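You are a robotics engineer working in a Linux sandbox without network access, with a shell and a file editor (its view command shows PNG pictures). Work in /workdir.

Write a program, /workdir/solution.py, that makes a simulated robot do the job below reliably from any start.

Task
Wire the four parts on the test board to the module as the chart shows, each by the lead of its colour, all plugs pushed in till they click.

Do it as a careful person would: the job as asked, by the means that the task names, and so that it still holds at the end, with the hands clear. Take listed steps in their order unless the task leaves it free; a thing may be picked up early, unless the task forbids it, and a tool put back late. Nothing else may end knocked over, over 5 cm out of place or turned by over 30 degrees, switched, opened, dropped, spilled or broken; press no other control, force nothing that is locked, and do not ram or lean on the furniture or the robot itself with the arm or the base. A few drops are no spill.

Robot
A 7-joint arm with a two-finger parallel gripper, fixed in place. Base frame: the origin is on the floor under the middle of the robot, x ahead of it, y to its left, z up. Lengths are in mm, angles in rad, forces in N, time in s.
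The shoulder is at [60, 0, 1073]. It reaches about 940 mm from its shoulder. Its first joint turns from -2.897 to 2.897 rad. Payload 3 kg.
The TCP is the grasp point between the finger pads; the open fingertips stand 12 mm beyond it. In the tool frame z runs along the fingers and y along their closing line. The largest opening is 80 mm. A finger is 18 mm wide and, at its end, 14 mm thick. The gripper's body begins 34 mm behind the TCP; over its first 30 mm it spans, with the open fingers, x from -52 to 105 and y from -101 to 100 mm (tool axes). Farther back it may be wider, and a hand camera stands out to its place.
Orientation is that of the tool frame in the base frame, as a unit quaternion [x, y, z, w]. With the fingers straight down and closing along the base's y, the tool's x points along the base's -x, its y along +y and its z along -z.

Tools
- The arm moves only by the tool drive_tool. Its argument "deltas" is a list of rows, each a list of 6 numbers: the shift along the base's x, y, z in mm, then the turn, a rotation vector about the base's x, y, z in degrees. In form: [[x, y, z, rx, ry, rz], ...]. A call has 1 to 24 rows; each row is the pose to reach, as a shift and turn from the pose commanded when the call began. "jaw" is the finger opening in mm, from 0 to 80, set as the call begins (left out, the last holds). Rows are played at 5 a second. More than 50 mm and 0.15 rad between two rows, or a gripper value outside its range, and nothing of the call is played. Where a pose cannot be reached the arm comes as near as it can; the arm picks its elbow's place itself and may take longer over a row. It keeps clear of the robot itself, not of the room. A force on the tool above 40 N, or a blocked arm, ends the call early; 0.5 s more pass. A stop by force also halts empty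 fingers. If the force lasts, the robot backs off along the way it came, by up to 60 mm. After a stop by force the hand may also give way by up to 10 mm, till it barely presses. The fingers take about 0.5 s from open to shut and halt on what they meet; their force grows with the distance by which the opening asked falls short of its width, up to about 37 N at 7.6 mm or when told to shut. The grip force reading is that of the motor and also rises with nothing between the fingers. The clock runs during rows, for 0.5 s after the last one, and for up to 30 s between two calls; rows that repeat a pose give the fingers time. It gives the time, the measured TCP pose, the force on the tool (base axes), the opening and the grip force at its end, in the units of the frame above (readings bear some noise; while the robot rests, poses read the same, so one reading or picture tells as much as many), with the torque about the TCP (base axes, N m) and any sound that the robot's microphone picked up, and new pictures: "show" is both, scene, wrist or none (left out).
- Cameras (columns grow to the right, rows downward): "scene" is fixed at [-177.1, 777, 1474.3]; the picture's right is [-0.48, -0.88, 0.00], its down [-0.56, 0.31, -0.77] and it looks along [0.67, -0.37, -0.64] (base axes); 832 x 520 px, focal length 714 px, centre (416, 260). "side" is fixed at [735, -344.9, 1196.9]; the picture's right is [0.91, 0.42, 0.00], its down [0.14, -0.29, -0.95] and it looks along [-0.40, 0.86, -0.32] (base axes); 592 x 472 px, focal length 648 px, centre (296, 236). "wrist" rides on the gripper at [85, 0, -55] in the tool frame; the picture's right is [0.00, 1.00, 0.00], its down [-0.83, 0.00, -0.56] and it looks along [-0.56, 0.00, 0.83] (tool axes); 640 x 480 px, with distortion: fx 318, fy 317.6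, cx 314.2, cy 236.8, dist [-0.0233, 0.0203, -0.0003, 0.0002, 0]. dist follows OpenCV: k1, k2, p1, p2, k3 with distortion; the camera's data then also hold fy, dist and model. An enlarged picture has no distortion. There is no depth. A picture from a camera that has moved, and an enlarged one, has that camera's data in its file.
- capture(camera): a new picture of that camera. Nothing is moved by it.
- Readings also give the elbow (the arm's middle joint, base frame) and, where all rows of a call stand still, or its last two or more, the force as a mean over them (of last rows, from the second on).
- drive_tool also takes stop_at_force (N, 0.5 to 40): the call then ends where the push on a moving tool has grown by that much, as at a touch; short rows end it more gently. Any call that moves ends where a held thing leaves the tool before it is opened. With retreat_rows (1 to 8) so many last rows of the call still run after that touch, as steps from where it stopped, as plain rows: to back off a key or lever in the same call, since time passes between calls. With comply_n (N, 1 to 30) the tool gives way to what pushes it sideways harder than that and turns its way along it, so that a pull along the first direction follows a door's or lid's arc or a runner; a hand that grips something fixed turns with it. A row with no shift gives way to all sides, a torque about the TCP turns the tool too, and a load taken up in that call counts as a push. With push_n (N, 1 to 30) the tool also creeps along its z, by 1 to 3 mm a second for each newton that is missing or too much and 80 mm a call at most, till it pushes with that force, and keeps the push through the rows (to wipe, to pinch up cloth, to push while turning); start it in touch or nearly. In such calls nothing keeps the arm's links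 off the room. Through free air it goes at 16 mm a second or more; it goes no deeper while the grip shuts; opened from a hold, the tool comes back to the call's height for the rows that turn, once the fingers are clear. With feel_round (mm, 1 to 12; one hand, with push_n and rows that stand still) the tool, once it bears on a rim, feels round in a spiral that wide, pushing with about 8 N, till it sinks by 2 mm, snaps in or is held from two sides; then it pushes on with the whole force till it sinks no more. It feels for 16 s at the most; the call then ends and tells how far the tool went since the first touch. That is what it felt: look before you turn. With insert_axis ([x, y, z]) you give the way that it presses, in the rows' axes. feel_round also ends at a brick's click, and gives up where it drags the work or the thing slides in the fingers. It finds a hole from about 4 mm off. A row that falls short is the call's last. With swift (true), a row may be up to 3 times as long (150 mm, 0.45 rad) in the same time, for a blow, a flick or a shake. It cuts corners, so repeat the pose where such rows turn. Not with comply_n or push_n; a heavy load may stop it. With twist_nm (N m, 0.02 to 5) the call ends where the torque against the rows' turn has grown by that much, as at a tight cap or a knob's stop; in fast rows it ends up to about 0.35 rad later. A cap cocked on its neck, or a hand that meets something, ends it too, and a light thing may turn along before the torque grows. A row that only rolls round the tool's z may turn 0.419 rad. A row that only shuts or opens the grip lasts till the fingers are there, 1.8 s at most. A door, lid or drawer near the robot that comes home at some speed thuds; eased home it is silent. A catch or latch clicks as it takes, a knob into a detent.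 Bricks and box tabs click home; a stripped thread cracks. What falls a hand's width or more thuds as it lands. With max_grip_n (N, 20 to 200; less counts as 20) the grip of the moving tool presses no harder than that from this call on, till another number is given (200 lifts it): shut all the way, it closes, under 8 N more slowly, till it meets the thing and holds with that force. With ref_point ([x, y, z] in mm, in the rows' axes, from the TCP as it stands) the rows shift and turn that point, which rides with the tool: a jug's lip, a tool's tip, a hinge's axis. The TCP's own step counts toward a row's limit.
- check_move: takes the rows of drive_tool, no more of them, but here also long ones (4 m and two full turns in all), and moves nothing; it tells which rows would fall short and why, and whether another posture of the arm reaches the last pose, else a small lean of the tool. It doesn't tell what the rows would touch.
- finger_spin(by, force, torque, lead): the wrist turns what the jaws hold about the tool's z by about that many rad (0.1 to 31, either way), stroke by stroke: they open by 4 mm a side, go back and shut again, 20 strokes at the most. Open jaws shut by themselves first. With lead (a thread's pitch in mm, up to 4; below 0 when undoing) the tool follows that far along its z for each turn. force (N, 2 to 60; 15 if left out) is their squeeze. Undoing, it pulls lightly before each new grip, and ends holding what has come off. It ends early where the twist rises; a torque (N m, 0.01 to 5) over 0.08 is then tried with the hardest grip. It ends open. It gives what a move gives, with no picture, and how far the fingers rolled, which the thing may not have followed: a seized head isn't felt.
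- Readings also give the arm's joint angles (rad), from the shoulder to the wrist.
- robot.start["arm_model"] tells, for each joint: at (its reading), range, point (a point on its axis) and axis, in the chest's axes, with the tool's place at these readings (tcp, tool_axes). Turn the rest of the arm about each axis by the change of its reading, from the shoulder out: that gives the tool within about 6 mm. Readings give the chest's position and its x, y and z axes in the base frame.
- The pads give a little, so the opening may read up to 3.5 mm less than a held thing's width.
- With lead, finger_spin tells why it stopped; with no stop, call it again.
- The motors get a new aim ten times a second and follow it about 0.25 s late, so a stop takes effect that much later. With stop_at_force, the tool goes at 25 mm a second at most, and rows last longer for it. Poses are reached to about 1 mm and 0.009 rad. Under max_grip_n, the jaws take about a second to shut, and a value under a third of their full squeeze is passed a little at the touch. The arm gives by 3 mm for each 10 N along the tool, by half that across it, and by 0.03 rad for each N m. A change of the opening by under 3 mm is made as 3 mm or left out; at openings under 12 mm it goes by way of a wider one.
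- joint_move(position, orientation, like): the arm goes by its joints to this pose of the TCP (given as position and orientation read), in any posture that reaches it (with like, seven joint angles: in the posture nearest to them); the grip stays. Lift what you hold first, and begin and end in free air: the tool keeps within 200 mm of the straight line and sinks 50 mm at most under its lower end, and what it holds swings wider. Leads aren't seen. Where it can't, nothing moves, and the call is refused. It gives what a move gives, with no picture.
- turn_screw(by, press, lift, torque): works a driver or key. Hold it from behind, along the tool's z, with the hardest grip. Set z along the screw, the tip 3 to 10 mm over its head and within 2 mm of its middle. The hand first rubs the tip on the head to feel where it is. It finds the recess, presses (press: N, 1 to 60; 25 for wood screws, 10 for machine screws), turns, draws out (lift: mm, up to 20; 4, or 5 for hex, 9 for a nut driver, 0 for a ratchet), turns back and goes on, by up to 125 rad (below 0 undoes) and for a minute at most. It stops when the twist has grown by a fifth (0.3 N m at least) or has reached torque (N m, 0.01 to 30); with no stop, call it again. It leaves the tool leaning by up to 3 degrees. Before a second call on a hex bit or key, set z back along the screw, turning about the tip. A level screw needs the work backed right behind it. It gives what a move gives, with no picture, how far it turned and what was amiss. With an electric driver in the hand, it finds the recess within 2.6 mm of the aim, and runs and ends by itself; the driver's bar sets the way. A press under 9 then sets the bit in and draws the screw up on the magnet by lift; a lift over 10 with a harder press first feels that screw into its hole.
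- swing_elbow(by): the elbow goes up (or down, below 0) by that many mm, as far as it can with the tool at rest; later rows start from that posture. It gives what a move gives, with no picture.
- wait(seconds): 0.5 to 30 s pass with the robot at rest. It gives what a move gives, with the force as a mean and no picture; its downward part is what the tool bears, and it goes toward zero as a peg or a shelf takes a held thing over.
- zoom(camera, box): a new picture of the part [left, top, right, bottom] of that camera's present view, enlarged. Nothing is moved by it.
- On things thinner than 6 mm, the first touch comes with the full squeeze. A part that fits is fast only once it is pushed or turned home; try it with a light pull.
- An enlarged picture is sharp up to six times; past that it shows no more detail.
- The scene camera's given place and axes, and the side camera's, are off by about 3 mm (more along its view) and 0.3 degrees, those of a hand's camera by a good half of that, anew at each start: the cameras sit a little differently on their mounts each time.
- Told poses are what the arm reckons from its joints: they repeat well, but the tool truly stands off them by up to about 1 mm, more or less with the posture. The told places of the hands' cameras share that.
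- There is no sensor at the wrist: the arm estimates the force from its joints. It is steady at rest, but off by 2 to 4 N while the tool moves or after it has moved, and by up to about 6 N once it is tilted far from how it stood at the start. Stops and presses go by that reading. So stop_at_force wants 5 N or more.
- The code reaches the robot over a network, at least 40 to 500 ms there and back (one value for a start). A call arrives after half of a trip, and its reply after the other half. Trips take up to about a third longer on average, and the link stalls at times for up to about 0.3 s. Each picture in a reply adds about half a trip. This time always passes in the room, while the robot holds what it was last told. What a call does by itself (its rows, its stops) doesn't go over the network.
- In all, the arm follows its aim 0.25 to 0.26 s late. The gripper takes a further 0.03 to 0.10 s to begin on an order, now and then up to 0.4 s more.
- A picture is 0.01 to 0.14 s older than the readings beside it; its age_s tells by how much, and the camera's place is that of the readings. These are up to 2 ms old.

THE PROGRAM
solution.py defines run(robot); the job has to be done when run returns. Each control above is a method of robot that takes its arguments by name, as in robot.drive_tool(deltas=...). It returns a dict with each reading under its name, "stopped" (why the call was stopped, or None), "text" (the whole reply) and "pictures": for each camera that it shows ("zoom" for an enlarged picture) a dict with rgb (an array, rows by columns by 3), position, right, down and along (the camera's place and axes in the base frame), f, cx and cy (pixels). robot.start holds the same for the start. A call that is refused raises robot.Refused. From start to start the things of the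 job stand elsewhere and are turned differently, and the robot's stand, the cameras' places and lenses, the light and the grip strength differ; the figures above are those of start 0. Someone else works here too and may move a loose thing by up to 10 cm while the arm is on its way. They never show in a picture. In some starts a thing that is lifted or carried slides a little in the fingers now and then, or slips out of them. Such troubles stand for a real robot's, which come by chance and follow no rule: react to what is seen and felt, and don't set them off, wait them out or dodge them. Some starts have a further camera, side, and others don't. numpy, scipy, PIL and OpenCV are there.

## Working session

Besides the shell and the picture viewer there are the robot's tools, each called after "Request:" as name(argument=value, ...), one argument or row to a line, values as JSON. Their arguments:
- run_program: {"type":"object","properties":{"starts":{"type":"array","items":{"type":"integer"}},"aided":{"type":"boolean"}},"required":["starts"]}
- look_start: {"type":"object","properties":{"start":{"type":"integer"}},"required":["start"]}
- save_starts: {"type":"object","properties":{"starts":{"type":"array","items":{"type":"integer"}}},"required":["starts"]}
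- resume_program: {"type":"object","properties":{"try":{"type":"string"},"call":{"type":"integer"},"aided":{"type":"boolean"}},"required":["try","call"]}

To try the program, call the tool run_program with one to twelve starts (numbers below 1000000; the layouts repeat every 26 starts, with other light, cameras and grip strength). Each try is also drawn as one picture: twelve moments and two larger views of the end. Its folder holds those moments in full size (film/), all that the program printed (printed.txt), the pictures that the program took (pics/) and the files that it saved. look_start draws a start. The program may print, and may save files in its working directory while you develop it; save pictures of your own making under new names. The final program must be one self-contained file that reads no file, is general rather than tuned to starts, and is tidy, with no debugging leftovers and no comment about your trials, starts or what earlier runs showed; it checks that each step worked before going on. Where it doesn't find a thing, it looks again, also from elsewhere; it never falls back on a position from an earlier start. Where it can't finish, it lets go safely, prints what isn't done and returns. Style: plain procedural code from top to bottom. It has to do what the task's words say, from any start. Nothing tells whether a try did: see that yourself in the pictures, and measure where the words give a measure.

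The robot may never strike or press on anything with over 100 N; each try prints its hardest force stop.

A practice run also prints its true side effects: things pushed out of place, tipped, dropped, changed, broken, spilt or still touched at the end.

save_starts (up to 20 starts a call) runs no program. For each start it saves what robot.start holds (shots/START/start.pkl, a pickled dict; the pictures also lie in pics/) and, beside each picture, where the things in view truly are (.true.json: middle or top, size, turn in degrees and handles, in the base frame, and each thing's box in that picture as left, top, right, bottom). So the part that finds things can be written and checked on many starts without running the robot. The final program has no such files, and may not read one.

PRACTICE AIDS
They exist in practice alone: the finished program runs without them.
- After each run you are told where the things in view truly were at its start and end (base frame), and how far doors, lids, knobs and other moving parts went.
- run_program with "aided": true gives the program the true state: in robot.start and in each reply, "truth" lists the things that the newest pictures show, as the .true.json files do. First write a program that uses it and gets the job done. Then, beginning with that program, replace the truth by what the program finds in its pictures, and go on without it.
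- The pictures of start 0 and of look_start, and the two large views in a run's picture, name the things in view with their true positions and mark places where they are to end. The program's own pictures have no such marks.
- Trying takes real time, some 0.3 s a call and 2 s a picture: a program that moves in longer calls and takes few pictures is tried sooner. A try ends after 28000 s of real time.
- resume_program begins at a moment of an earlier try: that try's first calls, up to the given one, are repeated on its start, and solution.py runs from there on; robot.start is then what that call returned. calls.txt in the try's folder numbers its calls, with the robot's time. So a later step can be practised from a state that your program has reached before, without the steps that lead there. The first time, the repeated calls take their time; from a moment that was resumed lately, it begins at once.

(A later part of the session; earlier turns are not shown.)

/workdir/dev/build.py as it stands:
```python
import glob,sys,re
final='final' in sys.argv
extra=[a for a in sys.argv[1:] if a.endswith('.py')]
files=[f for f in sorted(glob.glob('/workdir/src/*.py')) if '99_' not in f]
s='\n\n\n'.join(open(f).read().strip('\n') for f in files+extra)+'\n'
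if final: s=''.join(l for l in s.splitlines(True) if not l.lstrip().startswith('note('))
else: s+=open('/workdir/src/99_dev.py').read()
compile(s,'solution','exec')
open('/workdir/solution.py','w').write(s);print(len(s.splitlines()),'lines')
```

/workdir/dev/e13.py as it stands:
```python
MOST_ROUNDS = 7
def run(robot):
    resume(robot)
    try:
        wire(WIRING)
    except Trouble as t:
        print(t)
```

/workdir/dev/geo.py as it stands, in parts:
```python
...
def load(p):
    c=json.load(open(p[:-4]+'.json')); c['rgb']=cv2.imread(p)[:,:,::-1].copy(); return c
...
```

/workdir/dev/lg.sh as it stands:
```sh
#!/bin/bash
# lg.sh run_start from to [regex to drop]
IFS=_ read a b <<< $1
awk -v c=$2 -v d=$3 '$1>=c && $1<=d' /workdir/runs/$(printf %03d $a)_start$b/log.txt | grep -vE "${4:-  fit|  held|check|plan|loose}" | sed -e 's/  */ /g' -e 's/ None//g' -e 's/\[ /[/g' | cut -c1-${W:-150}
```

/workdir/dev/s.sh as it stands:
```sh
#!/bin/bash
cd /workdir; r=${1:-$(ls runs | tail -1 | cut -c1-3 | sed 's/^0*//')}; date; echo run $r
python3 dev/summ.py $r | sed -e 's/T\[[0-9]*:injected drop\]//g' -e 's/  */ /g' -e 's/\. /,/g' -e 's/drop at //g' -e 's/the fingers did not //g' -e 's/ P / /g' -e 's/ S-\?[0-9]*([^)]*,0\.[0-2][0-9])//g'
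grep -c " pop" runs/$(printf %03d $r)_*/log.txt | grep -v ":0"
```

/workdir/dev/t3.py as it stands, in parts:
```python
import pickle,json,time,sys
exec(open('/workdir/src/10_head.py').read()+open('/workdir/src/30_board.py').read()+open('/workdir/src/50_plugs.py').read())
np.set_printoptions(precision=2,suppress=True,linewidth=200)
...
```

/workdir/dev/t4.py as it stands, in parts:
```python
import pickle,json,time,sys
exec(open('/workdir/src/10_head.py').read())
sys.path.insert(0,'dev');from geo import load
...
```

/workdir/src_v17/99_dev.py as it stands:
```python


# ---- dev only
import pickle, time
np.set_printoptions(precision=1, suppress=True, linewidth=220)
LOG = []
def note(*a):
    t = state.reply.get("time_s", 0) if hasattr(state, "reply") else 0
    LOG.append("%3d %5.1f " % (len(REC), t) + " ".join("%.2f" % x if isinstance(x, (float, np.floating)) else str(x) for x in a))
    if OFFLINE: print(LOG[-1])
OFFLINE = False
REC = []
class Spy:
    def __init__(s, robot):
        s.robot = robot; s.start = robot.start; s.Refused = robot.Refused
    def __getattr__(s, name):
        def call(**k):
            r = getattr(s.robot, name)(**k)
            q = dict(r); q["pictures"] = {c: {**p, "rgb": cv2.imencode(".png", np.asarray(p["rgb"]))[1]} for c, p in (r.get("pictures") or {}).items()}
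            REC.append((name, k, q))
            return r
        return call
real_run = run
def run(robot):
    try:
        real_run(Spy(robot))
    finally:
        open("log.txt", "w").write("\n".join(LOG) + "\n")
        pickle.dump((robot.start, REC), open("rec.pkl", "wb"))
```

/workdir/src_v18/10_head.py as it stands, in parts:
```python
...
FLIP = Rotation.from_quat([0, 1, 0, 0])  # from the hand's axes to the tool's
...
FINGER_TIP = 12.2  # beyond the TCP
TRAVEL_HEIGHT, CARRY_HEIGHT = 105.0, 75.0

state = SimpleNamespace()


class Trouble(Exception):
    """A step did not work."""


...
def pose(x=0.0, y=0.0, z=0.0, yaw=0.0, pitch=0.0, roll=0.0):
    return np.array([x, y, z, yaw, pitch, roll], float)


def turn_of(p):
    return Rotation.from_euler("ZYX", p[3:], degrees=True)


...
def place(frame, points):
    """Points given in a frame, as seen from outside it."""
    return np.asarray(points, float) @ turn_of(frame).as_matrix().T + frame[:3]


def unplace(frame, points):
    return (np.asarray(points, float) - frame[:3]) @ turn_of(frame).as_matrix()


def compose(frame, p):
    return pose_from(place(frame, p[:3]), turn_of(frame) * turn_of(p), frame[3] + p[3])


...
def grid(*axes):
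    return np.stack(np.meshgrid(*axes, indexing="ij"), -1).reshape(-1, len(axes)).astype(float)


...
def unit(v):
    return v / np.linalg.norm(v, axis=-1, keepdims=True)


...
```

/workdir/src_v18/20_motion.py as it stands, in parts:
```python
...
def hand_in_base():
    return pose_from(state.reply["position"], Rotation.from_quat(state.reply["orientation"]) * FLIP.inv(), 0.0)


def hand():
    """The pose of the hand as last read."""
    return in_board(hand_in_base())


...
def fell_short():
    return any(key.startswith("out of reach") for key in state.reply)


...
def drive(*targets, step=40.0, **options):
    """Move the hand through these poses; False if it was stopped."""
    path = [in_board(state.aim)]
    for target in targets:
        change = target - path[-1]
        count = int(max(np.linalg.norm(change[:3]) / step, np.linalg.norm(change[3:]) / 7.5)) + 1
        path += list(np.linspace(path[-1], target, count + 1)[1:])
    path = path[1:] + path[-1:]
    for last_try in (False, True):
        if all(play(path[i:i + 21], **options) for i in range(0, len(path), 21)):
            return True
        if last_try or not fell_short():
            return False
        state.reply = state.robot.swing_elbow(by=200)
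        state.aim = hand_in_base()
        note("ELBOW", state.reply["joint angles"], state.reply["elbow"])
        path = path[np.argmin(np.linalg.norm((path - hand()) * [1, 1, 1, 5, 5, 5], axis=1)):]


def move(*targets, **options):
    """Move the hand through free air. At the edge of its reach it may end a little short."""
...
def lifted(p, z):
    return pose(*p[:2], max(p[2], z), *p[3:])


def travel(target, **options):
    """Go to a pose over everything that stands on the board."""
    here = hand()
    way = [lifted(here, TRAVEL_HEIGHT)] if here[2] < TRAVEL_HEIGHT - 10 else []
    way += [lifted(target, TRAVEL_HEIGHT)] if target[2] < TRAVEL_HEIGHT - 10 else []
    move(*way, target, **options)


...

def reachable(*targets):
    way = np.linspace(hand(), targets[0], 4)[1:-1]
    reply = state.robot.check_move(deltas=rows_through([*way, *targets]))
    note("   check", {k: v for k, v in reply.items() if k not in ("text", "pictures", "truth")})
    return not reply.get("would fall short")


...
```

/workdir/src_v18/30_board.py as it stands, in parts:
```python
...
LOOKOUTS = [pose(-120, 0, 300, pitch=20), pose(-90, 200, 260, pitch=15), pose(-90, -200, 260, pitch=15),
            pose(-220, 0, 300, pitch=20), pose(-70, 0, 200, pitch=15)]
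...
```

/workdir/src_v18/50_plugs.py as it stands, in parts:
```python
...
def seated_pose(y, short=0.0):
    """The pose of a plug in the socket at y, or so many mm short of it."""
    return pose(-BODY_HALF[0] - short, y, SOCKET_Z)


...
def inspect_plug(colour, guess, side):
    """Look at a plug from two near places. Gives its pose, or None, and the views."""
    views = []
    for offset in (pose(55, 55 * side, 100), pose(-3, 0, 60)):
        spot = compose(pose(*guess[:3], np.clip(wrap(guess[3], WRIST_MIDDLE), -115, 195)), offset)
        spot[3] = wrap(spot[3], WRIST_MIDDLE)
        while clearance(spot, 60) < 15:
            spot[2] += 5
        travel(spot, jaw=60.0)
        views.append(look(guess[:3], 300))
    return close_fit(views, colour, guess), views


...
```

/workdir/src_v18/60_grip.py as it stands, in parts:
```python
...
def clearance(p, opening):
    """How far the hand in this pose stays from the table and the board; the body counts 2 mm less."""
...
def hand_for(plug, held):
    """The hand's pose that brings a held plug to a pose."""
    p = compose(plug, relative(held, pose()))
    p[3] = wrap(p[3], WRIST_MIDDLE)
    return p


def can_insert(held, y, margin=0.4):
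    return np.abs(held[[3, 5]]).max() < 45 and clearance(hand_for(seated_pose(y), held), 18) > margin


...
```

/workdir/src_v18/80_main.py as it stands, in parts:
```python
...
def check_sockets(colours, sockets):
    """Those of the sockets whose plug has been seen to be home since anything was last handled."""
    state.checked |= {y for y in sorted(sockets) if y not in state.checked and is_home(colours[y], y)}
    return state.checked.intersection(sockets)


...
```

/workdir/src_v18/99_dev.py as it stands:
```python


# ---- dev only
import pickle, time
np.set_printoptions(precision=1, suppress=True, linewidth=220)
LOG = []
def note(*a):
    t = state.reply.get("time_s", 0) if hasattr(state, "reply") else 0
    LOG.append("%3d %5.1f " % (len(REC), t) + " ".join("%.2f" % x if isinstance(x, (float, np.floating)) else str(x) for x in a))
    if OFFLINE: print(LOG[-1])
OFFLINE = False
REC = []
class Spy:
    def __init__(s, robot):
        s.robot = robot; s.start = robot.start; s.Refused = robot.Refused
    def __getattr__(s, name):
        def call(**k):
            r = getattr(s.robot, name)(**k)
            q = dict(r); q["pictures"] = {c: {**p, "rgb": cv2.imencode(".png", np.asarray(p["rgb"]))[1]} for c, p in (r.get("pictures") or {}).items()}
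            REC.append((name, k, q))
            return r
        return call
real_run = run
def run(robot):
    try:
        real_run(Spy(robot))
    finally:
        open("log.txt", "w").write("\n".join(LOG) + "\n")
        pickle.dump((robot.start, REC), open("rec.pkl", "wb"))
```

Request:
run_program(
  starts=[78,83,90,91,92,93,94,95,96,97],
)

```text
start 78: the program ran to its end; ended at 441 s after 290 calls; force stops 0; side effects: none; picture: runs/054_start78/film.png
truly, at the start (base frame, mm): red lead middle [307.0, 546.0, 744.0]; red plug middle [410.0, 511.0, 747.0], turned -122.0 degrees; red plug middle [384.0, 469.0, 747.0], turned -122.0 degrees; blue lead middle [472.0, 282.0, 744.0]; blue plug middle [377.0, 336.0, 747.0], turned 71.0 degrees; blue plug middle [363.0, 288.0, 747.0], turned 74.0 degrees; yellow lead middle [243.0, 509.0, 744.0]; yellow plug middle [317.0, 429.0, 747.0], turned -152.0 degrees; yellow plug middle [273.0, 404.0, 747.0], turned -150.0 degrees; green lead middle [532.0, 302.0, 743.0]; green plug middle [490.0, 402.0, 747.0], turned 35.0 degrees; green plug middle [449.0, 372.0, 747.0], turned 38.0 degrees
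truly, at the end (base frame, mm): red lead middle [312.0, 578.0, 763.0]; red plug middle [291.0, 722.0, 782.0], turned -42.0 degrees; red plug middle [457.0, 557.0, 782.0], turned -45.0 degrees; blue lead middle [431.0, 511.0, 783.0]; blue plug middle [516.0, 498.0, 782.0], turned -45.0 degrees; blue plug middle [362.0, 651.0, 782.0], turned -42.0 degrees; yellow lead middle [437.0, 457.0, 761.0]; yellow plug middle [427.0, 587.0, 782.0], turned -45.0 degrees; yellow plug middle [581.0, 433.0, 782.0], turned -45.0 degrees; green lead middle [509.0, 417.0, 773.0]; green plug middle [652.0, 362.0, 782.0], turned -46.0 degrees; green plug middle [486.0, 528.0, 782.0], turned -45.0 degrees; wiring chart middle [593.0, 806.0, 873.0], turned -37.0 degrees
Trying again: injected drop
Trying again: injected drop
Trying again: injected drop
Trying again: injected drop
Trying again: the plug was lost or held back on the way
Done: all plugs are in their sockets.

start 83: the program ran to its end; ended at 483 s after 312 calls; force stops 0; side effects: none; picture: runs/054_start83/film.png
truly, at the start (base frame, mm): red lead middle [354.0, 525.0, 743.0]; red plug middle [448.0, 469.0, 747.0], turned -135.0 degrees; red plug middle [413.0, 433.0, 747.0], turned -135.0 degrees; blue lead middle [458.0, 197.0, 743.0]; blue plug middle [417.0, 298.0, 747.0], turned 35.0 degrees; blue plug middle [376.0, 269.0, 747.0], turned 35.0 degrees; yellow lead middle [236.0, 464.0, 743.0]; yellow plug middle [334.0, 417.0, 747.0], turned -129.0 degrees; yellow plug middle [303.0, 378.0, 747.0], turned -129.0 degrees; green lead middle [563.0, 314.0, 743.0]; green plug middle [515.0, 412.0, 747.0], turned 40.0 degrees; green plug middle [476.0, 380.0, 747.0], turned 40.0 degrees
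truly, at the end (base frame, mm): red lead middle [372.0, 594.0, 770.0]; red plug middle [326.0, 687.0, 782.0], turned -43.0 degrees; red plug middle [491.0, 522.0, 781.0], turned -49.0 degrees; blue lead middle [409.0, 476.0, 764.0]; blue plug middle [550.0, 462.0, 782.0], turned -47.0 degrees; blue plug middle [397.0, 617.0, 782.0], turned -44.0 degrees; yellow lead middle [475.0, 410.0, 763.0]; yellow plug middle [462.0, 551.0, 782.0], turned -43.0 degrees; yellow plug middle [616.0, 398.0, 782.0], turned -47.0 degrees; green lead middle [546.0, 350.0, 762.0]; green plug middle [687.0, 327.0, 782.0], turned -45.0 degrees; green plug middle [522.0, 492.0, 782.0], turned -43.0 degrees; wiring chart middle [694.0, 714.0, 873.0], turned -48.0 degrees
Trying again: the fingers did not get down to the plug
Trying again: injected drop
Trying again: injected drop
Trying again: injected drop
Trying again: injected drop
Done: all plugs are in their sockets.

start 90: the program ran to its end; ended at 329 s after 249 calls; force stops 0; side effects: none; picture: runs/054_start90/film.png
truly, at the start (base frame, mm): red lead middle [281.0, 610.0, 743.0]; red plug middle [386.0, 578.0, 747.0], turned -120.0 degrees; red plug middle [361.0, 535.0, 747.0], turned -120.0 degrees; blue lead middle [529.0, 324.0, 744.0]; blue plug middle [443.0, 389.0, 747.0], turned 67.0 degrees; blue plug middle [421.0, 344.0, 747.0], turned 66.0 degrees; yellow lead middle [189.0, 522.0, 743.0]; yellow plug middle [295.0, 497.0, 747.0], turned -117.0 degrees; yellow plug middle [273.0, 452.0, 747.0], turned -117.0 degrees; green lead middle [497.0, 401.0, 743.0]; green plug middle [465.0, 505.0, 747.0], turned 30.0 degrees; green plug middle [422.0, 480.0, 747.0], turned 30.0 degrees
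truly, at the end (base frame, mm): red lead middle [281.0, 610.0, 743.0]; red plug middle [386.0, 578.0, 747.0], turned -120.0 degrees; red plug middle [361.0, 535.0, 747.0], turned -120.0 degrees; blue lead middle [521.0, 307.0, 743.0]; blue plug middle [443.0, 387.0, 747.0], turned 56.0 degrees; blue plug middle [421.0, 344.0, 747.0], turned 65.0 degrees; yellow lead middle [189.0, 522.0, 743.0]; yellow plug middle [295.0, 497.0, 747.0], turned -117.0 degrees; yellow plug middle [273.0, 452.0, 747.0], turned -117.0 degrees; green lead middle [568.0, 386.0, 757.0]; green plug middle [687.0, 398.0, 782.0], turned -46.0 degrees; green plug middle [544.0, 534.0, 759.0], turned 4.0 degrees; wiring chart middle [781.0, 678.0, 873.0], turned -54.0 degrees
Trying again: injected drop
Trying again: the hand does not reach that far
Trying again: the hand does not reach that far
Trying again: the hand does not reach that far
Trying again: the hand does not reach that far
Trying again: the hand does not reach that far
Trying again: the hand does not reach that far
Trying again: the hand does not reach that far
Trying again: the hand does not reach that far
Trying again: the hand does not reach that far
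Trying again: the hand does not reach that far
Trying again: the hand does not reach that far
Trying again: the hand does not reach that far
Trying again: the hand does not reach that far
Trying again: the hand does not reach that far
Trying again: the hand does not reach that far
Trying again: the hand does not reach that far
Trying again: the hand does not reach that far
Trying again: the hand does not reach that far
Trying again: the hand does not reach that far
Trying again: the hand does not reach that far
Trying again: the hand does not reach that far
Trying again: the hand does not reach that far
Trying again: the hand does not reach that far
Trying again: the hand does not reach that far
Trying again: the hand does not reach that far
Trying again: the hand does not reach that far
Trying again: the hand does not reach that far
Trying again: the hand does not reach that far
Trying again: the hand does not reach that far
Trying again: the hand does not reach that far
Trying again: the hand does not reach that far
Trying again: the hand does not reach that far
Trying again: the hand does not reach that far
Trying again: the hand does not reach that far
Trying again: the hand does not reach that far
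Trying again: the hand does not reach that far
Trying again: the hand does not reach that far
Trying again: the hand does not reach that far
Trying again: the hand does not reach that far
Trying again: the hand does not reach that far
Trying again: the hand does not reach that far
Trying again: the hand does not reach that far
Trying again: the hand does not reach that far
Trying again: the hand does not reach that far
Trying again: the hand does not reach that far
Trying again: the hand does not reach that far
Trying again: the hand does not reach that far
Trying again: the hand does not reach that far
Not done: these leads are not plugged in at both ends: blue, green, red, yellow

start 91: the program ran to its end; ended at 528 s after 363 calls; force stops 0; side effects: none; picture: runs/054_start91/film.png
truly, at the start (base frame, mm): red lead middle [393.0, 590.0, 743.0]; red plug middle [474.0, 517.0, 747.0], turned -145.0 degrees; red plug middle [433.0, 489.0, 747.0], turned -145.0 degrees; blue lead middle [635.0, 236.0, 743.0]; blue plug middle [556.0, 312.0, 747.0], turned 59.0 degrees; blue plug middle [531.0, 269.0, 747.0], turned 59.0 degrees; yellow lead middle [333.0, 431.0, 743.0]; yellow plug middle [419.0, 364.0, 747.0], turned -141.0 degrees; yellow plug middle [380.0, 333.0, 747.0], turned -141.0 degrees; green lead middle [577.0, 361.0, 743.0]; green plug middle [516.0, 450.0, 747.0], turned 44.0 degrees; green plug middle [480.0, 416.0, 747.0], turned 44.0 degrees
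truly, at the end (base frame, mm): red lead middle [419.0, 547.0, 762.0]; red plug middle [397.0, 687.0, 782.0], turned -44.0 degrees; red plug middle [563.0, 522.0, 782.0], turned -45.0 degrees; blue lead middle [483.0, 475.0, 762.0]; blue plug middle [622.0, 463.0, 782.0], turned -45.0 degrees; blue plug middle [468.0, 617.0, 782.0], turned -44.0 degrees; yellow lead middle [546.0, 410.0, 764.0]; yellow plug middle [533.0, 552.0, 782.0], turned -45.0 degrees; yellow plug middle [687.0, 398.0, 782.0], turned -45.0 degrees; green lead middle [627.0, 361.0, 770.0]; green plug middle [758.0, 327.0, 782.0], turned 135.0 degrees; green plug middle [592.0, 492.0, 782.0], turned 135.0 degrees; wiring chart middle [806.0, 636.0, 873.0], turned -42.0 degrees
Trying again: injected drop
Trying again: injected drop
Trying again: the plug was lost or held back on the way
Trying again: injected drop
Trying again: the plug was lost or held back on the way
Trying again: injected drop
Trying again: the plug was lost or held back on the way
Trying again: the plug was lost or held back on the way
Done: all plugs are in their sockets.

start 92: the program ran to its end; ended at 581 s after 318 calls; force stops 0; side effects: none; picture: runs/054_start92/film.png
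truly, at the start (base frame, mm): red lead middle [260.0, 649.0, 743.0]; red plug middle [342.0, 577.0, 747.0], turned -145.0 degrees; red plug middle [301.0, 548.0, 747.0], turned -145.0 degrees; blue lead middle [450.0, 270.0, 743.0]; blue plug middle [368.0, 342.0, 747.0], turned 62.0 degrees; blue plug middle [345.0, 298.0, 747.0], turned 62.0 degrees; yellow lead middle [171.0, 582.0, 743.0]; yellow plug middle [253.0, 510.0, 747.0], turned -145.0 degrees; yellow plug middle [212.0, 481.0, 747.0], turned -145.0 degrees; green lead middle [440.0, 413.0, 743.0]; green plug middle [402.0, 515.0, 747.0], turned 34.0 degrees; green plug middle [360.0, 487.0, 747.0], turned 34.0 degrees
truly, at the end (base frame, mm): red lead middle [311.0, 582.0, 763.0]; red plug middle [291.0, 723.0, 782.0], turned -44.0 degrees; red plug middle [455.0, 557.0, 781.0], turned -50.0 degrees; blue lead middle [374.0, 511.0, 766.0]; blue plug middle [516.0, 498.0, 782.0], turned -45.0 degrees; blue plug middle [362.0, 652.0, 782.0], turned -45.0 degrees; yellow lead middle [438.0, 450.0, 760.0]; yellow plug middle [427.0, 587.0, 782.0], turned -45.0 degrees; yellow plug middle [581.0, 433.0, 782.0], turned -45.0 degrees; green lead middle [507.0, 384.0, 761.0]; green plug middle [651.0, 362.0, 782.0], turned -48.0 degrees; green plug middle [486.0, 528.0, 782.0], turned -45.0 degrees
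Trying again: injected drop
Trying again: injected drop
Trying again: injected drop
Trying again: the fingers did not get down to the plug
Trying again: injected drop
Done: all plugs are in their sockets.

start 93: the program ran to its end; ended at 412 s after 283 calls; force stops 0; side effects: none; picture: runs/054_start93/film.png
truly, at the start (base frame, mm): red lead middle [276.0, 556.0, 743.0]; red plug middle [366.0, 491.0, 747.0], turned -147.0 degrees; red plug middle [324.0, 464.0, 747.0], turned -147.0 degrees; blue lead middle [485.0, 191.0, 743.0]; blue plug middle [406.0, 266.0, 747.0], turned 59.0 degrees; blue plug middle [381.0, 223.0, 747.0], turned 61.0 degrees; yellow lead middle [221.0, 354.0, 743.0]; yellow plug middle [330.0, 354.0, 747.0], turned -104.0 degrees; yellow plug middle [318.0, 305.0, 747.0], turned -104.0 degrees; green lead middle [505.0, 278.0, 743.0]; green plug middle [441.0, 364.0, 747.0], turned 46.0 degrees; green plug middle [408.0, 329.0, 747.0], turned 52.0 degrees
truly, at the end (base frame, mm): red lead middle [351.0, 472.0, 762.0]; red plug middle [327.0, 616.0, 782.0], turned -43.0 degrees; red plug middle [492.0, 451.0, 782.0], turned -45.0 degrees; blue lead middle [410.0, 405.0, 764.0]; blue plug middle [551.0, 392.0, 782.0], turned -45.0 degrees; blue plug middle [397.0, 546.0, 782.0], turned -45.0 degrees; yellow lead middle [476.0, 340.0, 762.0]; yellow plug middle [462.0, 481.0, 782.0], turned -45.0 degrees; yellow plug middle [617.0, 327.0, 782.0], turned -45.0 degrees; green lead middle [545.0, 277.0, 763.0]; green plug middle [687.0, 256.0, 782.0], turned -45.0 degrees; green plug middle [522.0, 422.0, 782.0], turned -45.0 degrees; wiring chart middle [642.0, 658.0, 873.0], turned -54.0 degrees
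Trying again: injected drop
Trying again: injected drop
Trying again: injected drop
Trying again: injected drop
Done: all plugs are in their sockets.

start 94: the program ran to its end; ended at 352 s after 237 calls; force stops 0; side effects: none; picture: runs/054_start94/film.png
truly, at the start (base frame, mm): red lead middle [413.0, 561.0, 743.0]; red plug middle [486.0, 480.0, 747.0], turned -151.0 degrees; red plug middle [443.0, 456.0, 747.0], turned -151.0 degrees; blue lead middle [567.0, 260.0, 743.0]; blue plug middle [483.0, 330.0, 747.0], turned 63.0 degrees; blue plug middle [461.0, 286.0, 747.0], turned 63.0 degrees; yellow lead middle [289.0, 376.0, 743.0]; yellow plug middle [398.0, 373.0, 747.0], turned -105.0 degrees; yellow plug middle [385.0, 325.0, 747.0], turned -105.0 degrees; green lead middle [628.0, 351.0, 743.0]; green plug middle [558.0, 435.0, 747.0], turned 53.0 degrees; green plug middle [528.0, 395.0, 747.0], turned 53.0 degrees
truly, at the end (base frame, mm): red lead middle [459.0, 535.0, 769.0]; red plug middle [432.0, 652.0, 782.0], turned -44.0 degrees; red plug middle [598.0, 487.0, 782.0], turned -46.0 degrees; blue lead middle [518.0, 439.0, 764.0]; blue plug middle [657.0, 427.0, 782.0], turned -45.0 degrees; blue plug middle [503.0, 582.0, 782.0], turned -45.0 degrees; yellow lead middle [581.0, 375.0, 765.0]; yellow plug middle [568.0, 516.0, 782.0], turned -45.0 degrees; yellow plug middle [723.0, 362.0, 782.0], turned -45.0 degrees; green lead middle [677.0, 321.0, 764.0]; green plug middle [793.0, 292.0, 782.0], turned -45.0 degrees; green plug middle [628.0, 457.0, 782.0], turned 135.0 degrees; wiring chart middle [866.0, 591.0, 873.0], turned -43.0 degrees
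Trying again: injected drop
Trying again: injected drop
Trying again: injected drop
Done: all plugs are in their sockets.

start 95: the program ran to its end; ended at 509 s after 341 calls; force stops 0; side effects: none; picture: runs/054_start95/film.png
truly, at the start (base frame, mm): red lead middle [279.0, 513.0, 743.0]; red plug middle [362.0, 442.0, 747.0], turned -144.0 degrees; red plug middle [321.0, 413.0, 747.0], turned -144.0 degrees; blue lead middle [475.0, 237.0, 745.0]; blue plug middle [392.0, 304.0, 747.0], turned 64.0 degrees; blue plug middle [366.0, 260.0, 747.0], turned 64.0 degrees; yellow lead middle [210.0, 416.0, 743.0]; yellow plug middle [304.0, 361.0, 747.0], turned -134.0 degrees; yellow plug middle [269.0, 325.0, 747.0], turned -134.0 degrees; green lead middle [518.0, 271.0, 743.0]; green plug middle [475.0, 372.0, 747.0], turned 36.0 degrees; green plug middle [436.0, 341.0, 747.0], turned 37.0 degrees
truly, at the end (base frame, mm): red lead middle [346.0, 482.0, 768.0]; red plug middle [327.0, 617.0, 782.0], turned -44.0 degrees; red plug middle [492.0, 451.0, 781.0], turned 135.0 degrees; blue lead middle [411.0, 405.0, 762.0]; blue plug middle [552.0, 392.0, 782.0], turned -45.0 degrees; blue plug middle [397.0, 546.0, 782.0], turned -45.0 degrees; yellow lead middle [474.0, 340.0, 769.0]; yellow plug middle [462.0, 481.0, 782.0], turned -45.0 degrees; yellow plug middle [617.0, 327.0, 782.0], turned -46.0 degrees; green lead middle [545.0, 288.0, 776.0]; green plug middle [687.0, 256.0, 782.0], turned 134.0 degrees; green plug middle [522.0, 421.0, 782.0], turned -45.0 degrees; wiring chart middle [598.0, 696.0, 873.0], turned -42.0 degrees
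Trying again: injected drop
Trying again: the fingers did not close on the plug's sides
Trying again: the fingers did not close on the plug's sides
Trying again: the fingers did not close on the plug's sides
Trying again: injected drop
Trying again: the fingers did not close on the plug's sides
Trying again: the fingers did not close on the plug's sides
Trying again: injected drop
Done: all plugs are in their sockets.

start 96: the program ran to its end; ended at 398 s after 281 calls; force stops 0; side effects: none; picture: runs/054_start96/film.png
truly, at the start (base frame, mm): red lead middle [317.0, 524.0, 745.0]; red plug middle [418.0, 496.0, 747.0], turned -111.0 degrees; red plug middle [400.0, 449.0, 747.0], turned -111.0 degrees; blue lead middle [479.0, 238.0, 743.0]; blue plug middle [397.0, 310.0, 747.0], turned 61.0 degrees; blue plug middle [373.0, 266.0, 747.0], turned 61.0 degrees; yellow lead middle [244.0, 542.0, 743.0]; yellow plug middle [323.0, 466.0, 747.0], turned -147.0 degrees; yellow plug middle [280.0, 439.0, 747.0], turned -147.0 degrees; green lead middle [571.0, 306.0, 743.0]; green plug middle [524.0, 405.0, 747.0], turned 39.0 degrees; green plug middle [485.0, 373.0, 747.0], turned 39.0 degrees
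truly, at the end (base frame, mm): red lead middle [363.0, 558.0, 771.0]; red plug middle [327.0, 687.0, 782.0], turned 136.0 degrees; red plug middle [492.0, 522.0, 782.0], turned 135.0 degrees; blue lead middle [410.0, 476.0, 764.0]; blue plug middle [551.0, 462.0, 782.0], turned -46.0 degrees; blue plug middle [397.0, 617.0, 782.0], turned -45.0 degrees; yellow lead middle [475.0, 412.0, 762.0]; yellow plug middle [462.0, 552.0, 782.0], turned -45.0 degrees; yellow plug middle [617.0, 397.0, 782.0], turned -45.0 degrees; green lead middle [545.0, 346.0, 762.0]; green plug middle [687.0, 327.0, 782.0], turned -46.0 degrees; green plug middle [522.0, 492.0, 782.0], turned -44.0 degrees; wiring chart middle [737.0, 631.0, 873.0], turned -50.0 degrees
Trying again: injected drop
Trying again: injected drop
Trying again: injected drop
Trying again: injected drop
Trying again: the fingers did not close on the plug's sides
Done: all plugs are in their sockets.

start 97: the program ran to its end; ended at 357 s after 254 calls; force stops 0; side effects: none; picture: runs/054_start97/film.png
truly, at the start (base frame, mm): red lead middle [314.0, 671.0, 743.0]; red plug middle [392.0, 595.0, 747.0], turned -147.0 degrees; red plug middle [350.0, 568.0, 747.0], turned -147.0 degrees; blue lead middle [485.0, 368.0, 743.0]; blue plug middle [413.0, 450.0, 747.0], turned 52.0 degrees; blue plug middle [384.0, 408.0, 747.0], turned 54.0 degrees; yellow lead middle [245.0, 586.0, 743.0]; yellow plug middle [325.0, 512.0, 747.0], turned -146.0 degrees; yellow plug middle [284.0, 484.0, 747.0], turned -146.0 degrees; green lead middle [515.0, 381.0, 745.0]; green plug middle [499.0, 487.0, 747.0], turned 20.0 degrees; green plug middle [452.0, 472.0, 747.0], turned 24.0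 degrees
truly, at the end (base frame, mm): red lead middle [355.0, 639.0, 767.0]; red plug middle [327.0, 758.0, 782.0], turned -44.0 degrees; red plug middle [492.0, 593.0, 782.0], turned -45.0 degrees; blue lead middle [411.0, 547.0, 762.0]; blue plug middle [551.0, 533.0, 782.0], turned -45.0 degrees; blue plug middle [397.0, 687.0, 782.0], turned -45.0 degrees; yellow lead middle [475.0, 481.0, 764.0]; yellow plug middle [462.0, 622.0, 782.0], turned -44.0 degrees; yellow plug middle [617.0, 468.0, 782.0], turned -45.0 degrees; green lead middle [545.0, 418.0, 761.0]; green plug middle [687.0, 397.0, 782.0], turned -45.0 degrees; green plug middle [522.0, 563.0, 782.0], turned -45.0 degrees; wiring chart middle [621.0, 801.0, 873.0], turned -41.0 degrees
Trying again: injected drop
Trying again: injected drop
Trying again: injected drop
Trying again: injected drop
Done: all plugs are in their sockets.
```

```bash
cd /workdir && dev/s.sh | cut -c1-800
```

```text
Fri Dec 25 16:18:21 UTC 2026
run 54
78: | 20 r [-47,255,59,-0.] | 35 r(-24,255,18,26,-1,0) | 55 r [-73,21,75,-20.] | 69 r TOW | 83 r [-64,27,75,-9.] | 97 r(-18,39,19,-46,0,0) | 117 g [ -81,-184,75,43.] | 131 g TOW | 145 g | 165 g | 185 y | 205 y | 225 b | 246 b T[251:the plug was lost or held back on the] | 258 b S155(0.2,2.6,0.85) S255(0.4,2.6,0.85)
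83: | 20 g T[24:get down to the p] | 31 g [ -50,-255,67,0.] | 46 g(-12,-237,21,-73,1,-12) NUDGE | 57 g(-9,-264,21,-79,4,-9) TOW | 72 g [-43,-21,50,0.] | 86 g(-33,-22,18,41,0,0) | 106 g | 126 r [-66,176,75,-30.] | 141 r(-34,41,19,-44,0,0) [-53,198,75,-12.] | 158 r | 178 r(-80,29,12,-39,30,0) a a LAY | 201 r(-112,191,11,15,7,-12) | 221 y | 241 y | 261 b | 281 b S-155(-0.0,-2.7,0.83) S21(-0.8,-3.8,0.70)
90: | 20 g | 40 g [-52,-21,66,0.] ELBOW52 ELBOW56 T[57:the hand does not reach that far] ELBOW60 T[61:the hand does not reach that far] ELBOW64 T[65:the hand does not reach that far] ELBOW68 T[69:the hand does not reach that far] ELBOW72 T[73:the hand does not reach that far] ELBOW76 T[77:the hand does not reach that far] ELBOW80 T[81:the hand does not reach that far] ELBOW84 T[85:the hand does not reach that far] ELBOW88 T[89:the hand does not reach that far] ELBOW92 T[93:the hand does not reach that far] ELBOW96 T[97:the hand does not reach that far] ELBOW100 T[101:the hand does not reach that far] ELBOW104 T[105:the hand does not reach that far] ELBOW108 T[109:the hand does not reach that far] ELBOW112 T[113:the hand does not reach that far] ELBOW116 T[117:the hand does not reach that f
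91: | 20 r [-63,216,75,-24.] | 35 r(-37,108,18,-52,0,0) [-53,197,75,-21.] | 49 r T[54:the plug was lost or held back on the] | 61 r [-61,28,75,-10.] | 75 r(-52,16,16,-18,-10,2) | 95 r(-65,84,8,62,0,14) T[100:the plug was lost or held back on the] | 107 r(-67,84,9,64,0,18) TOW | 123 r(-68,84,9,62,0,9) | 143 g [ -78,-140,75,41.] | 157 g(-61,-120,9,-15,0,72) ROLL T[163:the plug was lost or held back on the] LAY | 175 g | 196 g(-70,-42,11,-24,18,-90) ROLL | 217 b | 237 b T[242:the plug was lost or held back on the] | 249 b | 271 y | 291 y S21(-2.1,-1.8,0.84) S21(-2.2,-2.0,0.84) S21(-2.4,-2.6,0.75) S21(-2.4,-0.6,0.74) S21(-2.4,-0.9,0.57) | 331 r(-14,21,40,-1,-4,0) back 15.00
92: | 24 r [-48,255,61,-0.] | 38 r(-27,166,18,-26,0,3) [-51,229,80,-8.] | 52 r [-61,29,75,-8.] | 66 r(-54,26,16,-32,2,18) | 86 r(-61,123,9,63,-1,38) LAY | 101 r(-126,144,9,106,1,22) | 122 g T[127:get down to the p] | 134 g back 28.00 | 155 g | 175 y c118 back 17.50 [-74,84,75,-18.] | 190 y c62 | 210 y LAY | 235 y | 256 b | 276 b S-255(0.2,-3.3,0.85) S21(-1.9,-5.0,0.71) S21(-1.9,-5.2,0.69) S21(-1.6,-6.1,0.68) S21(-1.6,-4.4,0.72) S21(-1.6,-4.8,0.73) | 317 r(-14,22,40,-5,-4,0)
93: | 20 r [-43,255,52,-0.] | 36 r(-5,200,19,-16,-1,3) | 57 r [-44,21,49,-0.] | 72 r(-28,28,19,-55,0,0) | 92 g | 112 g(-171,-9,8,107,-1,19) [-134,-19,75,76.] | 127 g(-109,-12,10,119,5,-89) ROLL [-74,-21,74,40.] | 143 g NUDGE | 155 g TOW | 171 g | 191 y | 211 y | 231 b | 252 b
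94: | 20 g | 41 g | 61 r | 82 r [-62,28,74,-8.] | 96 r(-66,45,13,-47,33,0) | 116 b | 136 b | 157 y [-104,70,75,-16.] | 171 y [-84,62,75,-28.] | 186 y(-80,57,35,-52,-12,0) | 206 y
95: | 20 g [ -54,-255,76,-0.] | 35 g(-54,-237,11,-61,0,48) T[42:close on the plug] | 49 g(-53,-235,11,-60,-6,39) T[56:close on the plug] | 64 g(-53,-233,11,-60,-1,51) T[71:close on the plug] | 78 g [-47,-21,55,0.] | 93 g(-36,-16,19,60,-3,88) ROLL T[100:close on the plug] | 108 g(-30,-20,19,58,0,-89) ROLL T[115:close on the plug] | 122 g(-24,-23,19,56,0,-89) LAY | 137 g(-62,-227,8,-56,1,-89) TOW | 152 g | 172 g | 192 r | 212 r | 233 b | 254 b [-130,75,75,46.] | 269 b back 25.00 | 290 y | 310 y
96: | 20 g | 41 g [-112,-68,74,66.] | 55 g(-85,-65,9,105,3,89) ROLL [-50,-21,67,0.] | 71 g(-16,-52,19,50,0,0) | 91 r [-71,178,75,-27.] | 105 r(-22,110,19,-38,0,0) [-45,255,56,0.] | 119 r(-23,236,20,28,1,90) ROLL T[126:close on the plug] | 133 r(-19,229,19,23,0,89) LAY | 148 r | 168 r | 188 y | 208 y | 229 b | 250 b
97: | 20 g [ -57,-245,75,3.] | 35 g(-48,-245,18,-13,-11,2) | 55 g [-92,-33,75,34.] | 69 g | 89 r [-51,255,67,0.] | 105 r(-33,148,19,-31,0,5) | 125 r | 145 b | 165 b | 186 y | 206 y [-189,36,75,-84.] | 221 y ELBOW251
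runs/054_start91/log.txt:1
```

```bash
cd /workdir && W=230 dev/lg.sh 54_90 44 66 'check|  fit|plan|  held' | head -40; python3 - <<'E'
import pickle
s,R=pickle.load(open('/workdir/runs/054_start90/rec.pkl','rb'))
for i in range(47,58):
    n,k,r=R[i]
    print(i+1,n,r.get('joint angles'),[ (k,v) for k,v in r.items() if k.startswith('out of')])
E
```

```text
 44 75.7 play 3 {'jaw': 0.0} -> [-135.7 -4.2 13.9 84.6 -10.8 0.4] F [0.8 0.4 0.9] gap 15.40 
 45 77.6 play 5 {} -> [-135.4 -10.5 75. 84.4 -0. -0.1] F [-0.5 0.4 -1.1] gap 15.40 
 46 81.3 play 14 {} -> [-51.8 -20.7 66.2 0.2 -10.3 -0.1] F [0. 0.7 -1.3] gap 15.40 
 46 81.3 EV drop at [-52. -21. 66. 0.]
 47 83.0 play 3 {'jaw': 24.0} -> [-51.7 -20.8 66.3 0.2 -10.1 -0.1] F [-0.1 0.8 -1.1] gap 24.40 
 47 83.0 TROUBLE injected drop
 48 84.5 play 3 {} -> [-51.6 -20.9 105. 0.2 -10.3 -0.1] F [-0.2 0.8 -0.8] gap 24.40 
 49 86.8 play 7 {'jaw': 80.0} -> [-120. 0.1 299.8 0. 20.1 0.1] F [-0.5 -0.1 -1.4] gap 80.00 
 50 86.8 loose yellow [(array([-268.7, 78.7, 7. , -75. ]), 1.0), (array([-219.2, 90.6, 7. , -75. ]), 1.0)]
 50 86.8 loose red [(array([-145.3, 71.4, 7. , -75. ]), 1.0), (array([-97.1, 84.3, 7. , -75. ]), 1.0)]
 50 86.8 loose green [(array([-16.6, -56.5, 22. , 45. ]), 1.0)]
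 50 86.8 loose blue [(array([-239.2, -105.5, 7. , 112.5]), 1.0), (array([-191.3, -90.1, 7. , 97.5]), 1.0)]
 51 90.5 play 8 {'jaw': 60.0} -> [53.6 -54.3 258.5 43.4 0.7 0.2] F [1. 0.3 -2. ] gap 60.00 SHORT
 52 91.7 ELBOW [0.798, 1.121, 0.134, 0.485, -0.127, 1.552, -0.682] [276.1, 236.8, 1137.0]
 53 93.7 play 2 {'jaw': 60.0} -> [58.8 -56.6 257.3 45. -0.2 -0.4] F [-0.1 0.6 -2.1] gap 60.00 
 55 95.5 play 6 {'jaw': 60.0} -> [49.5 -56.7 230.5 44.8 0.2 -0. ] F [0.1 0.7 -2.1] gap 60.00 SHORT
 56 99.2 ELBOW [0.785, 1.464, 2.367, 0.11, -2.358, 1.756, -0.707] [237.1, 259.1, 1165.0]
 57 100.3 play 6 {'jaw': 60.0} -> [48.8 -57.1 228.8 45. 0.1 -0.1] F [0.2 0.8 -1.7] gap 60.00 SHORT
 57 100.3 TROUBLE the hand does not reach that far
 58 101.6 play 2 {} -> [48.7 -57.2 228.6 45. 0.1 -0.1] F [0.3 0.7 -1.8] gap 60.00 
 59 103.2 play 8 {'jaw': 80.0} -> [46.4 -55.6 230.6 44. 1. 0.3] F [0.7 1.1 -1.5] gap 80.00 SHORT
 60 104.8 ELBOW [0.799, 1.471, 2.588, 0.112, -2.587, 1.782, -0.695] [242.9, 250.9, 1173.9]
 61 105.9 play 8 {'jaw': 80.0} -> [45.1 -55. 231.8 43.4 1.4 0.5] F [0.4 0.4 -0.3] gap 80.00 SHORT
 61 105.9 TROUBLE the hand does not reach that far
 62 107.2 play 2 {} -> [45.3 -55. 231.8 43.5 1.4 0.5] F [0.4 0.4 -0.4] gap 80.00 
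 63 108.2 play 8 {'jaw': 80.0} -> [42.5 -52.9 233.5 42.4 1.8 0.4] F [0. 0.8 -0.9] gap 80.00 SHORT
 64 109.6 ELBOW [0.806, 1.464, 2.604, 0.11, -2.608, 1.801, -0.665] [242.1, 251.1, 1176.8]
 65 110.6 play 8 {'jaw': 80.0} -> [40.3 -52. 234.8 41.4 2.2 0.7] F [0.4 0.8 -1. ] gap 80.00 SHORT
 65 110.6 TROUBLE the hand does not reach that far
 66 111.9 play 2 {} -> [40.3 -52. 234.6 41.4 2.2 0.7] F [0.5 0.8 -1.1] gap 80.00 
48 drive_tool [0.857, 0.648, 0.037, 1.796, -0.084, 0.522, 0.164] []
49 drive_tool [0.857, 0.494, 0.08, 1.412, 0.014, 1.585, 0.147] []
50 capture None []
51 drive_tool [0.801, 1.161, 0.141, 0.41, -0.136, 1.587, -0.686] [('out of reach, approached as far as the arm can', 'row 7 (row 7: the arm is stretched; short by 8.0 mm and 0.035 rad)')]
52 swing_elbow [0.798, 1.121, 0.134, 0.485, -0.127, 1.552, -0.682] [('out of reach, approached as far as the arm can', 'row 1')]
53 drive_tool [0.784, 1.134, 0.169, 0.469, -0.155, 1.536, -0.71] []
54 zoom None []
55 drive_tool [0.817, 1.363, 0.232, 0.11, -0.23, 1.674, -0.728] [('out of reach, approached as far as the arm can', 'row 1 (row 1: joint 4 at its end (1 is at the shoulder); short by 7.0 mm and 0.0 rad)')]
56 swing_elbow [0.785, 1.464, 2.367, 0.11, -2.358, 1.756, -0.707] [('out of reach, approached as far as the arm can', 'row 1')]
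57 drive_tool [0.792, 1.459, 2.363, 0.091, -2.356, 1.747, -0.712] [('out of reach, approached as far as the arm can', 'row 1 (row 1: joint 4 at its end (1 is at the shoulder); short by 6.0 mm and 0.0 rad)')]
58 drive_tool [0.792, 1.459, 2.363, 0.091, -2.356, 1.747, -0.712] []
```

```bash
cd /workdir && cat > dev/t20.py <<'E'
import pickle,glob,sys,numpy as np,re
for f in sorted(sum((glob.glob('runs/0%s_*/rec.pkl'%r) for r in sys.argv[1:]),[])):
    s,R=pickle.load(open(f,'rb'))
    L={int(l.split()[0]):l for l in open(f.replace('rec.pkl','log.txt')) if ' play ' in l}
    J=[(r['joint angles'][3],i+1) for i,(n,k,r) in enumerate(R) if 'joint angles' in r]
    low=[(q,i) for q,i in J if q<0.72]
    out=[]
    for q,i in low[:4]:
        m=re.search(r'-> \[(.*?)\]',L.get(i,''))
        out.append('%d:%.2f %s'%(i,q,[round(float(v)) for v in m[1].split()][:5] if m else R[i-1][0]))
    if low: print(f[5:16],len(low),'; '.join(out))
E
python3 dev/t20.py 33 34 38 39 40 41 54 | cut -c1-200
```

```text
033_start33 1 192:0.47 [-7, 254, 105, 0, 0]
034_start37 1 209:0.52 [-7, 253, 105, 0, 0]
034_start38 5 192:0.44 [-6, 248, 104, 0, 0]; 193:0.48 swing_elbow; 194:0.51 [-6, 249, 105, 0, 0]; 195:0.46 [-6, 249, 105, 0, 0]
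034_start45 1 193:0.50 [-7, 255, 105, 0, 0]
038_start54 7 32:0.46 [15, -195, 266, 18, 4]; 33:0.48 swing_elbow; 34:0.44 [16, -196, 266, 18, 4]; 35:0.44 [16, -196, 266, 18, 4]
038_start55 3 46:0.44 [50, 138, 261, -42, 1]; 47:0.48 swing_elbow; 48:0.47 [50, 139, 259, -42, 1]
038_start59 4 314:0.35 [-6, 250, 106, 0, 0]; 315:0.36 swing_elbow; 316:0.46 [-6, 250, 104, 0, 0]; 353:0.45 [-8, 254, 105, 0, 0]
039_start63 5 112:0.63 [-15, 255, 52, 0, 1]; 113:0.64 [-15, 255, 52, 0, 1]; 114:0.64 [-15, 255, 52, 0, 1]; 115:0.72 [-14, 254, 92, 0, 1]
039_start64 1 205:0.48 [-6, 255, 105, 0, 0]
040_start71 1 193:0.49 [-8, 254, 104, 0, 0]
041_start78 1 31:0.50 [45, 223, 256, 23, 0]
041_start85 4 32:0.55 [57, -90, 257, 52, 0]; 259:0.41 [-6, 248, 105, 0, 0]; 260:0.53 swing_elbow; 261:0.50 [-7, 252, 105, 0, 0]
041_start87 4 86:0.48 [30, 217, 264, 0, 3]; 87:0.51 swing_elbow; 88:0.41 [30, 217, 264, 0, 3]; 89:0.41 [30, 217, 264, 0, 4]
041_start89 3 269:0.49 [-6, 251, 104, 0, 0]; 270:0.52 swing_elbow; 271:0.48 [-7, 254, 105, 0, 0]
054_start78 1 32:0.50 [45, 222, 256, 22, 0]
054_start90 198 51:0.41 [54, -54, 258, 43, 1]; 52:0.48 swing_elbow; 53:0.47 [59, -57, 257, 45, 0]; 55:0.11 [50, -57, 230, 45, 0]
054_start97 3 250:0.45 [-5, 248, 105, 0, 0]; 251:0.51 swing_elbow; 252:0.47 [-6, 252, 106, 0, 0]
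```

```bash
cd /workdir && python3 - <<'E'
import pickle,glob,numpy as np
from scipy.spatial.transform import Rotation as Ro
np.set_printoptions(precision=2,suppress=True,linewidth=200)
s,R=pickle.load(open('runs/054_start90/rec.pkl','rb'))
print([k for k in s]); m=s['arm_model']; print(m if not isinstance(m,dict) else {k:(v if k!='joints' else [j['point'] for j in v]) for k,v in m.items()})
print(set(tuple(pickle.load(open(f,'rb'))[0]['chest position']) for f in glob.glob('runs/0[34]*/rec.pkl')[:60]))
D=[]
for f in glob.glob('runs/054_*/rec.pkl')+glob.glob('runs/041_*/rec.pkl'):
    s,R=pickle.load(open(f,'rb'))
    for n,k,r in R:
        if 'joint angles' in r and r['joint angles'][3]<1.1:
            w=np.array(r['position'])+Ro.from_quat(r['orientation']).apply([0,0,-210])-np.array(s['chest position'])-[60,0,0]
            D.append((r['joint angles'][3],np.linalg.norm(w)))
D=np.array(D)
for a in np.arange(0.3,1.1,0.1):
    q=D[(D[:,0]>=a)&(D[:,0]<a+.1),1]
    if len(q): print('%.1f'%a,len(q),q.min().round(),np.median(q).round(),q.max().round())
E
```

```text
['stopped', 'text', 'time_s', 'position', 'orientation', 'wrist_force', 'wrist_torque', 'finger_gap', 'grasp_force', 'joint angles', 'elbow', 'chest position', 'chest axes', 'pictures', 'arm_model']
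{'at': [0.48223, -0.31992, 0.02618, 2.48395, 0.00838, 0.97634, 0.50091], 'range': [[-2.86234, 2.86234], [-1.72788, 1.72788], [-2.86234, 2.86234], [0.10472, 3.03687], [-2.86234, 2.86234], [-0.57596, 3.12414], [-3.64774, 2.07694]], 'point': [[60.0, 0.0, 0.0], [60.0, 0.0, 0.0], [-28.1, -46.1, 300.0], [40.3, -7.9, 325.9], [359.5, 168.1, 179.6], [359.5, 168.1, 179.6], [436.8, 210.4, 72.7]], 'axis': [[0.0, 0.0, 1.0], [-0.4638, 0.886, 0.0], [-0.2787, -0.1459, 0.9492], [-0.4856, 0.8742, -0.0082], [0.727, 0.3986, -0.5591], [-0.4815, 0.8765, -0.0012], [0.0016, -0.0005, -1.0]], 'slides': [False, False, False, False, False, False, False], 'tcp': [437.0, 210.3, -27.3], 'tool_axes': [[-1.0, -0.0014, -0.0016], [-0.0014, 1.0, -0.0005], [0.0016, -0.0005, -1.0]]}
{(-0.2, 0.0, 1073.0), (-0.0, -0.0, 1072.8), (0.1, -0.0, 1073.0), (0.1, 0.1, 1073.1), (-0.0, 0.1, 1073.0), (-0.1, 0.1, 1073.1), (-0.0, -0.1, 1072.9), (0.0, 0.1, 1073.2), (0.1, 0.0, 1072.8), (0.1, 0.1, 1073.0), (-0.1, 0.0, 1072.8), (-0.0, 0.1, 1072.8), (-0.1, 0.1, 1073.0), (-0.2, -0.1, 1073.1), (0.0, 0.0, 1072.9), (-0.0, 0.2, 1073.0), (0.0, -0.1, 1073.0), (0.1, -0.1, 1073.1), (-0.0, -0.0, 1073.1), (0.2, -0.1, 1073.1), (0.1, -0.0, 1072.9), (0.2, 0.0, 1072.9), (0.0, -0.2, 1072.9), (-0.0, -0.1, 1073.2), (0.1, -0.1, 1073.0), (-0.2, 0.0, 1073.1), (0.2, 0.2, 1073.0), (0.1, 0.0, 1073.1), (0.0, 0.0, 1073.0), (0.2, -0.1, 1073.0), (0.2, -0.0, 1073.1), (-0.1, -0.1, 1072.8), (-0.1, 0.0, 1073.1), (0.1, 0.1, 1072.9), (-0.0, 0.1, 1073.1), (0.0, 0.0, 1073.2)}
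0.4 13 805.0 807.0 807.0
0.5 6 805.0 807.0 807.0
0.7 5 798.0 798.0 799.0
0.8 7 791.0 795.0 796.0
0.9 8 782.0 784.0 788.0
1.0 24 769.0 773.0 781.0
```

```bash
cd /workdir && python3 - <<'E'
def sub(f,a,b):
    s=open(f).read(); assert s.count(a)==1,(f,a,s.count(a)); open(f,'w').write(s.replace(a,b))
sub('src/10_head.py','''TRAVEL_HEIGHT, CARRY_HEIGHT = 105.0, 75.0
''','''TRAVEL_HEIGHT, CARRY_HEIGHT = 105.0, 75.0

# The arm.
SHOULDER = (60.0, 0.0, 0.0)  # from the chest
WRIST = (0.0, 0.0, 210.0)  # in the hand's frame
LONGEST_REACH = 806.0  # from shoulder to wrist
STRAIGHT_ELBOW = 0.6  # rad; under this the arm is as good as stretched out
''')
sub('src/20_motion.py','''        if last_try or not fell_short():
            return False
''','''        if last_try or not fell_short() or state.reply["joint angles"][3] < STRAIGHT_ELBOW:
            return False
''')
s=open('src/20_motion.py').read()
a=s.index('def travel('); b=s.index('def reachable(')
s=s[:a]+'''def arm_for(p):
    """The line from the shoulder to the wrist, with the hand in this pose."""
    return place(p, WRIST) - unplace(state.frame, np.add(state.reply["chest position"], SHOULDER))


def unstretched(p):
    """A pose, drawn towards the robot as far as it takes to keep the elbow bent."""
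    arm = arm_for(p)
    return p - pose(*unit(arm[:2]) * max(np.linalg.norm(arm) + 12 - LONGEST_REACH, 0))


def travel(target, **options):
    """Go to a pose, or as near as is easily reached, over everything that stands on the board."""
    way = [lifted(p, TRAVEL_HEIGHT) for p in (hand(), target) if p[2] < TRAVEL_HEIGHT - 10]
    move(*map(unstretched, (*way, target)), **options)


def return_to(spot):
    """Go to a spot high over the table, in the posture that the arm first had there."""
    arrived = drive(unstretched(lifted(hand(), TRAVEL_HEIGHT)), spot, jaw=80.0)
    joints = np.array(state.reply["joint angles"])
    if arrived:
        state.postures.setdefault(tuple(spot), joints)
    posture = state.postures.get(tuple(spot), np.array(state.robot.start["joint angles"]))
    if not arrived or np.abs(joints - posture).max() > 0.4:
        goal = compose(state.frame, spot)
        state.reply = state.robot.joint_move(position=goal[:3].tolist(), like=posture.tolist(),
                                             orientation=(turn_of(goal) * FLIP).as_quat().tolist())
        state.aim = hand_in_base()
        note("POSTURE", arrived, joints, "->", state.reply["joint angles"], hand())


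'''+s[b:]
open('src/20_motion.py','w').write(s)
sub('src/50_plugs.py','''        while clearance(spot, 60) < 15:
            spot[2] += 5
        travel(spot, jaw=60.0)
''','''        spots = (spot + pose(x=-back, z=up) for back, up in grid(range(0, 81, 10), range(0, 46, 5)))
        travel(next((p for p in spots if clearance(p, 60) >= 15), lifted(spot, 260)), jaw=60.0)
''')
sub('src/60_grip.py','''    return np.abs(held[[3, 5]]).max() < 45 and clearance(hand_for(seated_pose(y), held), 18) > margin
''','''    """Whether the hand has the room and the reach to push home a plug that is held this way."""
    end = hand_for(seated_pose(y), held)
    room = min(clearance(end, 18), LONGEST_REACH - np.linalg.norm(arm_for(end)))
    return np.abs(held[[3, 5]]).max() < 45 and room > margin
''')
sub('src/80_main.py','''    state.checked |= {''','''    return_to(LOOKOUTS[0])
    state.checked |= {''')
E
sed -n '/^def run/,$p' src/80_main.py; grep -n "postures" src/*.py; grep -n "POSTURE\|ELBOW" dev/summ.py
```

```text
def run(robot):
    init_state(robot)
    mount_camera(robot.start["pictures"]["wrist"])
    try:
        find_board()
        wire(read_chart())
        print("Done: all plugs are in their sockets.")
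    except (Trouble, robot.Refused) as trouble:
        print("Not done:", trouble)
    if state.postures:
        drive(lifted(hand(), TRAVEL_HEIGHT), LOOKOUTS[0], jaw=80.0)
src/20_motion.py:130:        state.postures.setdefault(tuple(spot), joints)
src/20_motion.py:131:    posture = state.postures.get(tuple(spot), np.array(state.robot.start["joint angles"]))
src/80_main.py:145:    state.seated, state.checked, state.lead, state.postures = set(), set(), None, {}
src/80_main.py:159:    if state.postures:
19:        elif x.startswith('ELBOW'): ev.append('ELBOW%s'%c)
20:        elif x.startswith('POSTURE'): ev.append('P')
```

```bash
cd /workdir && python3 dev/mkres.py 54_90:49:-255 54_90:61:-255 && sed -i 's/MOST_ROUNDS = 7/MOST_ROUNDS = 3/' dev/e13.py && python3 dev/build.py dev/res.py dev/e13.py
```

```text
1519 lines
```

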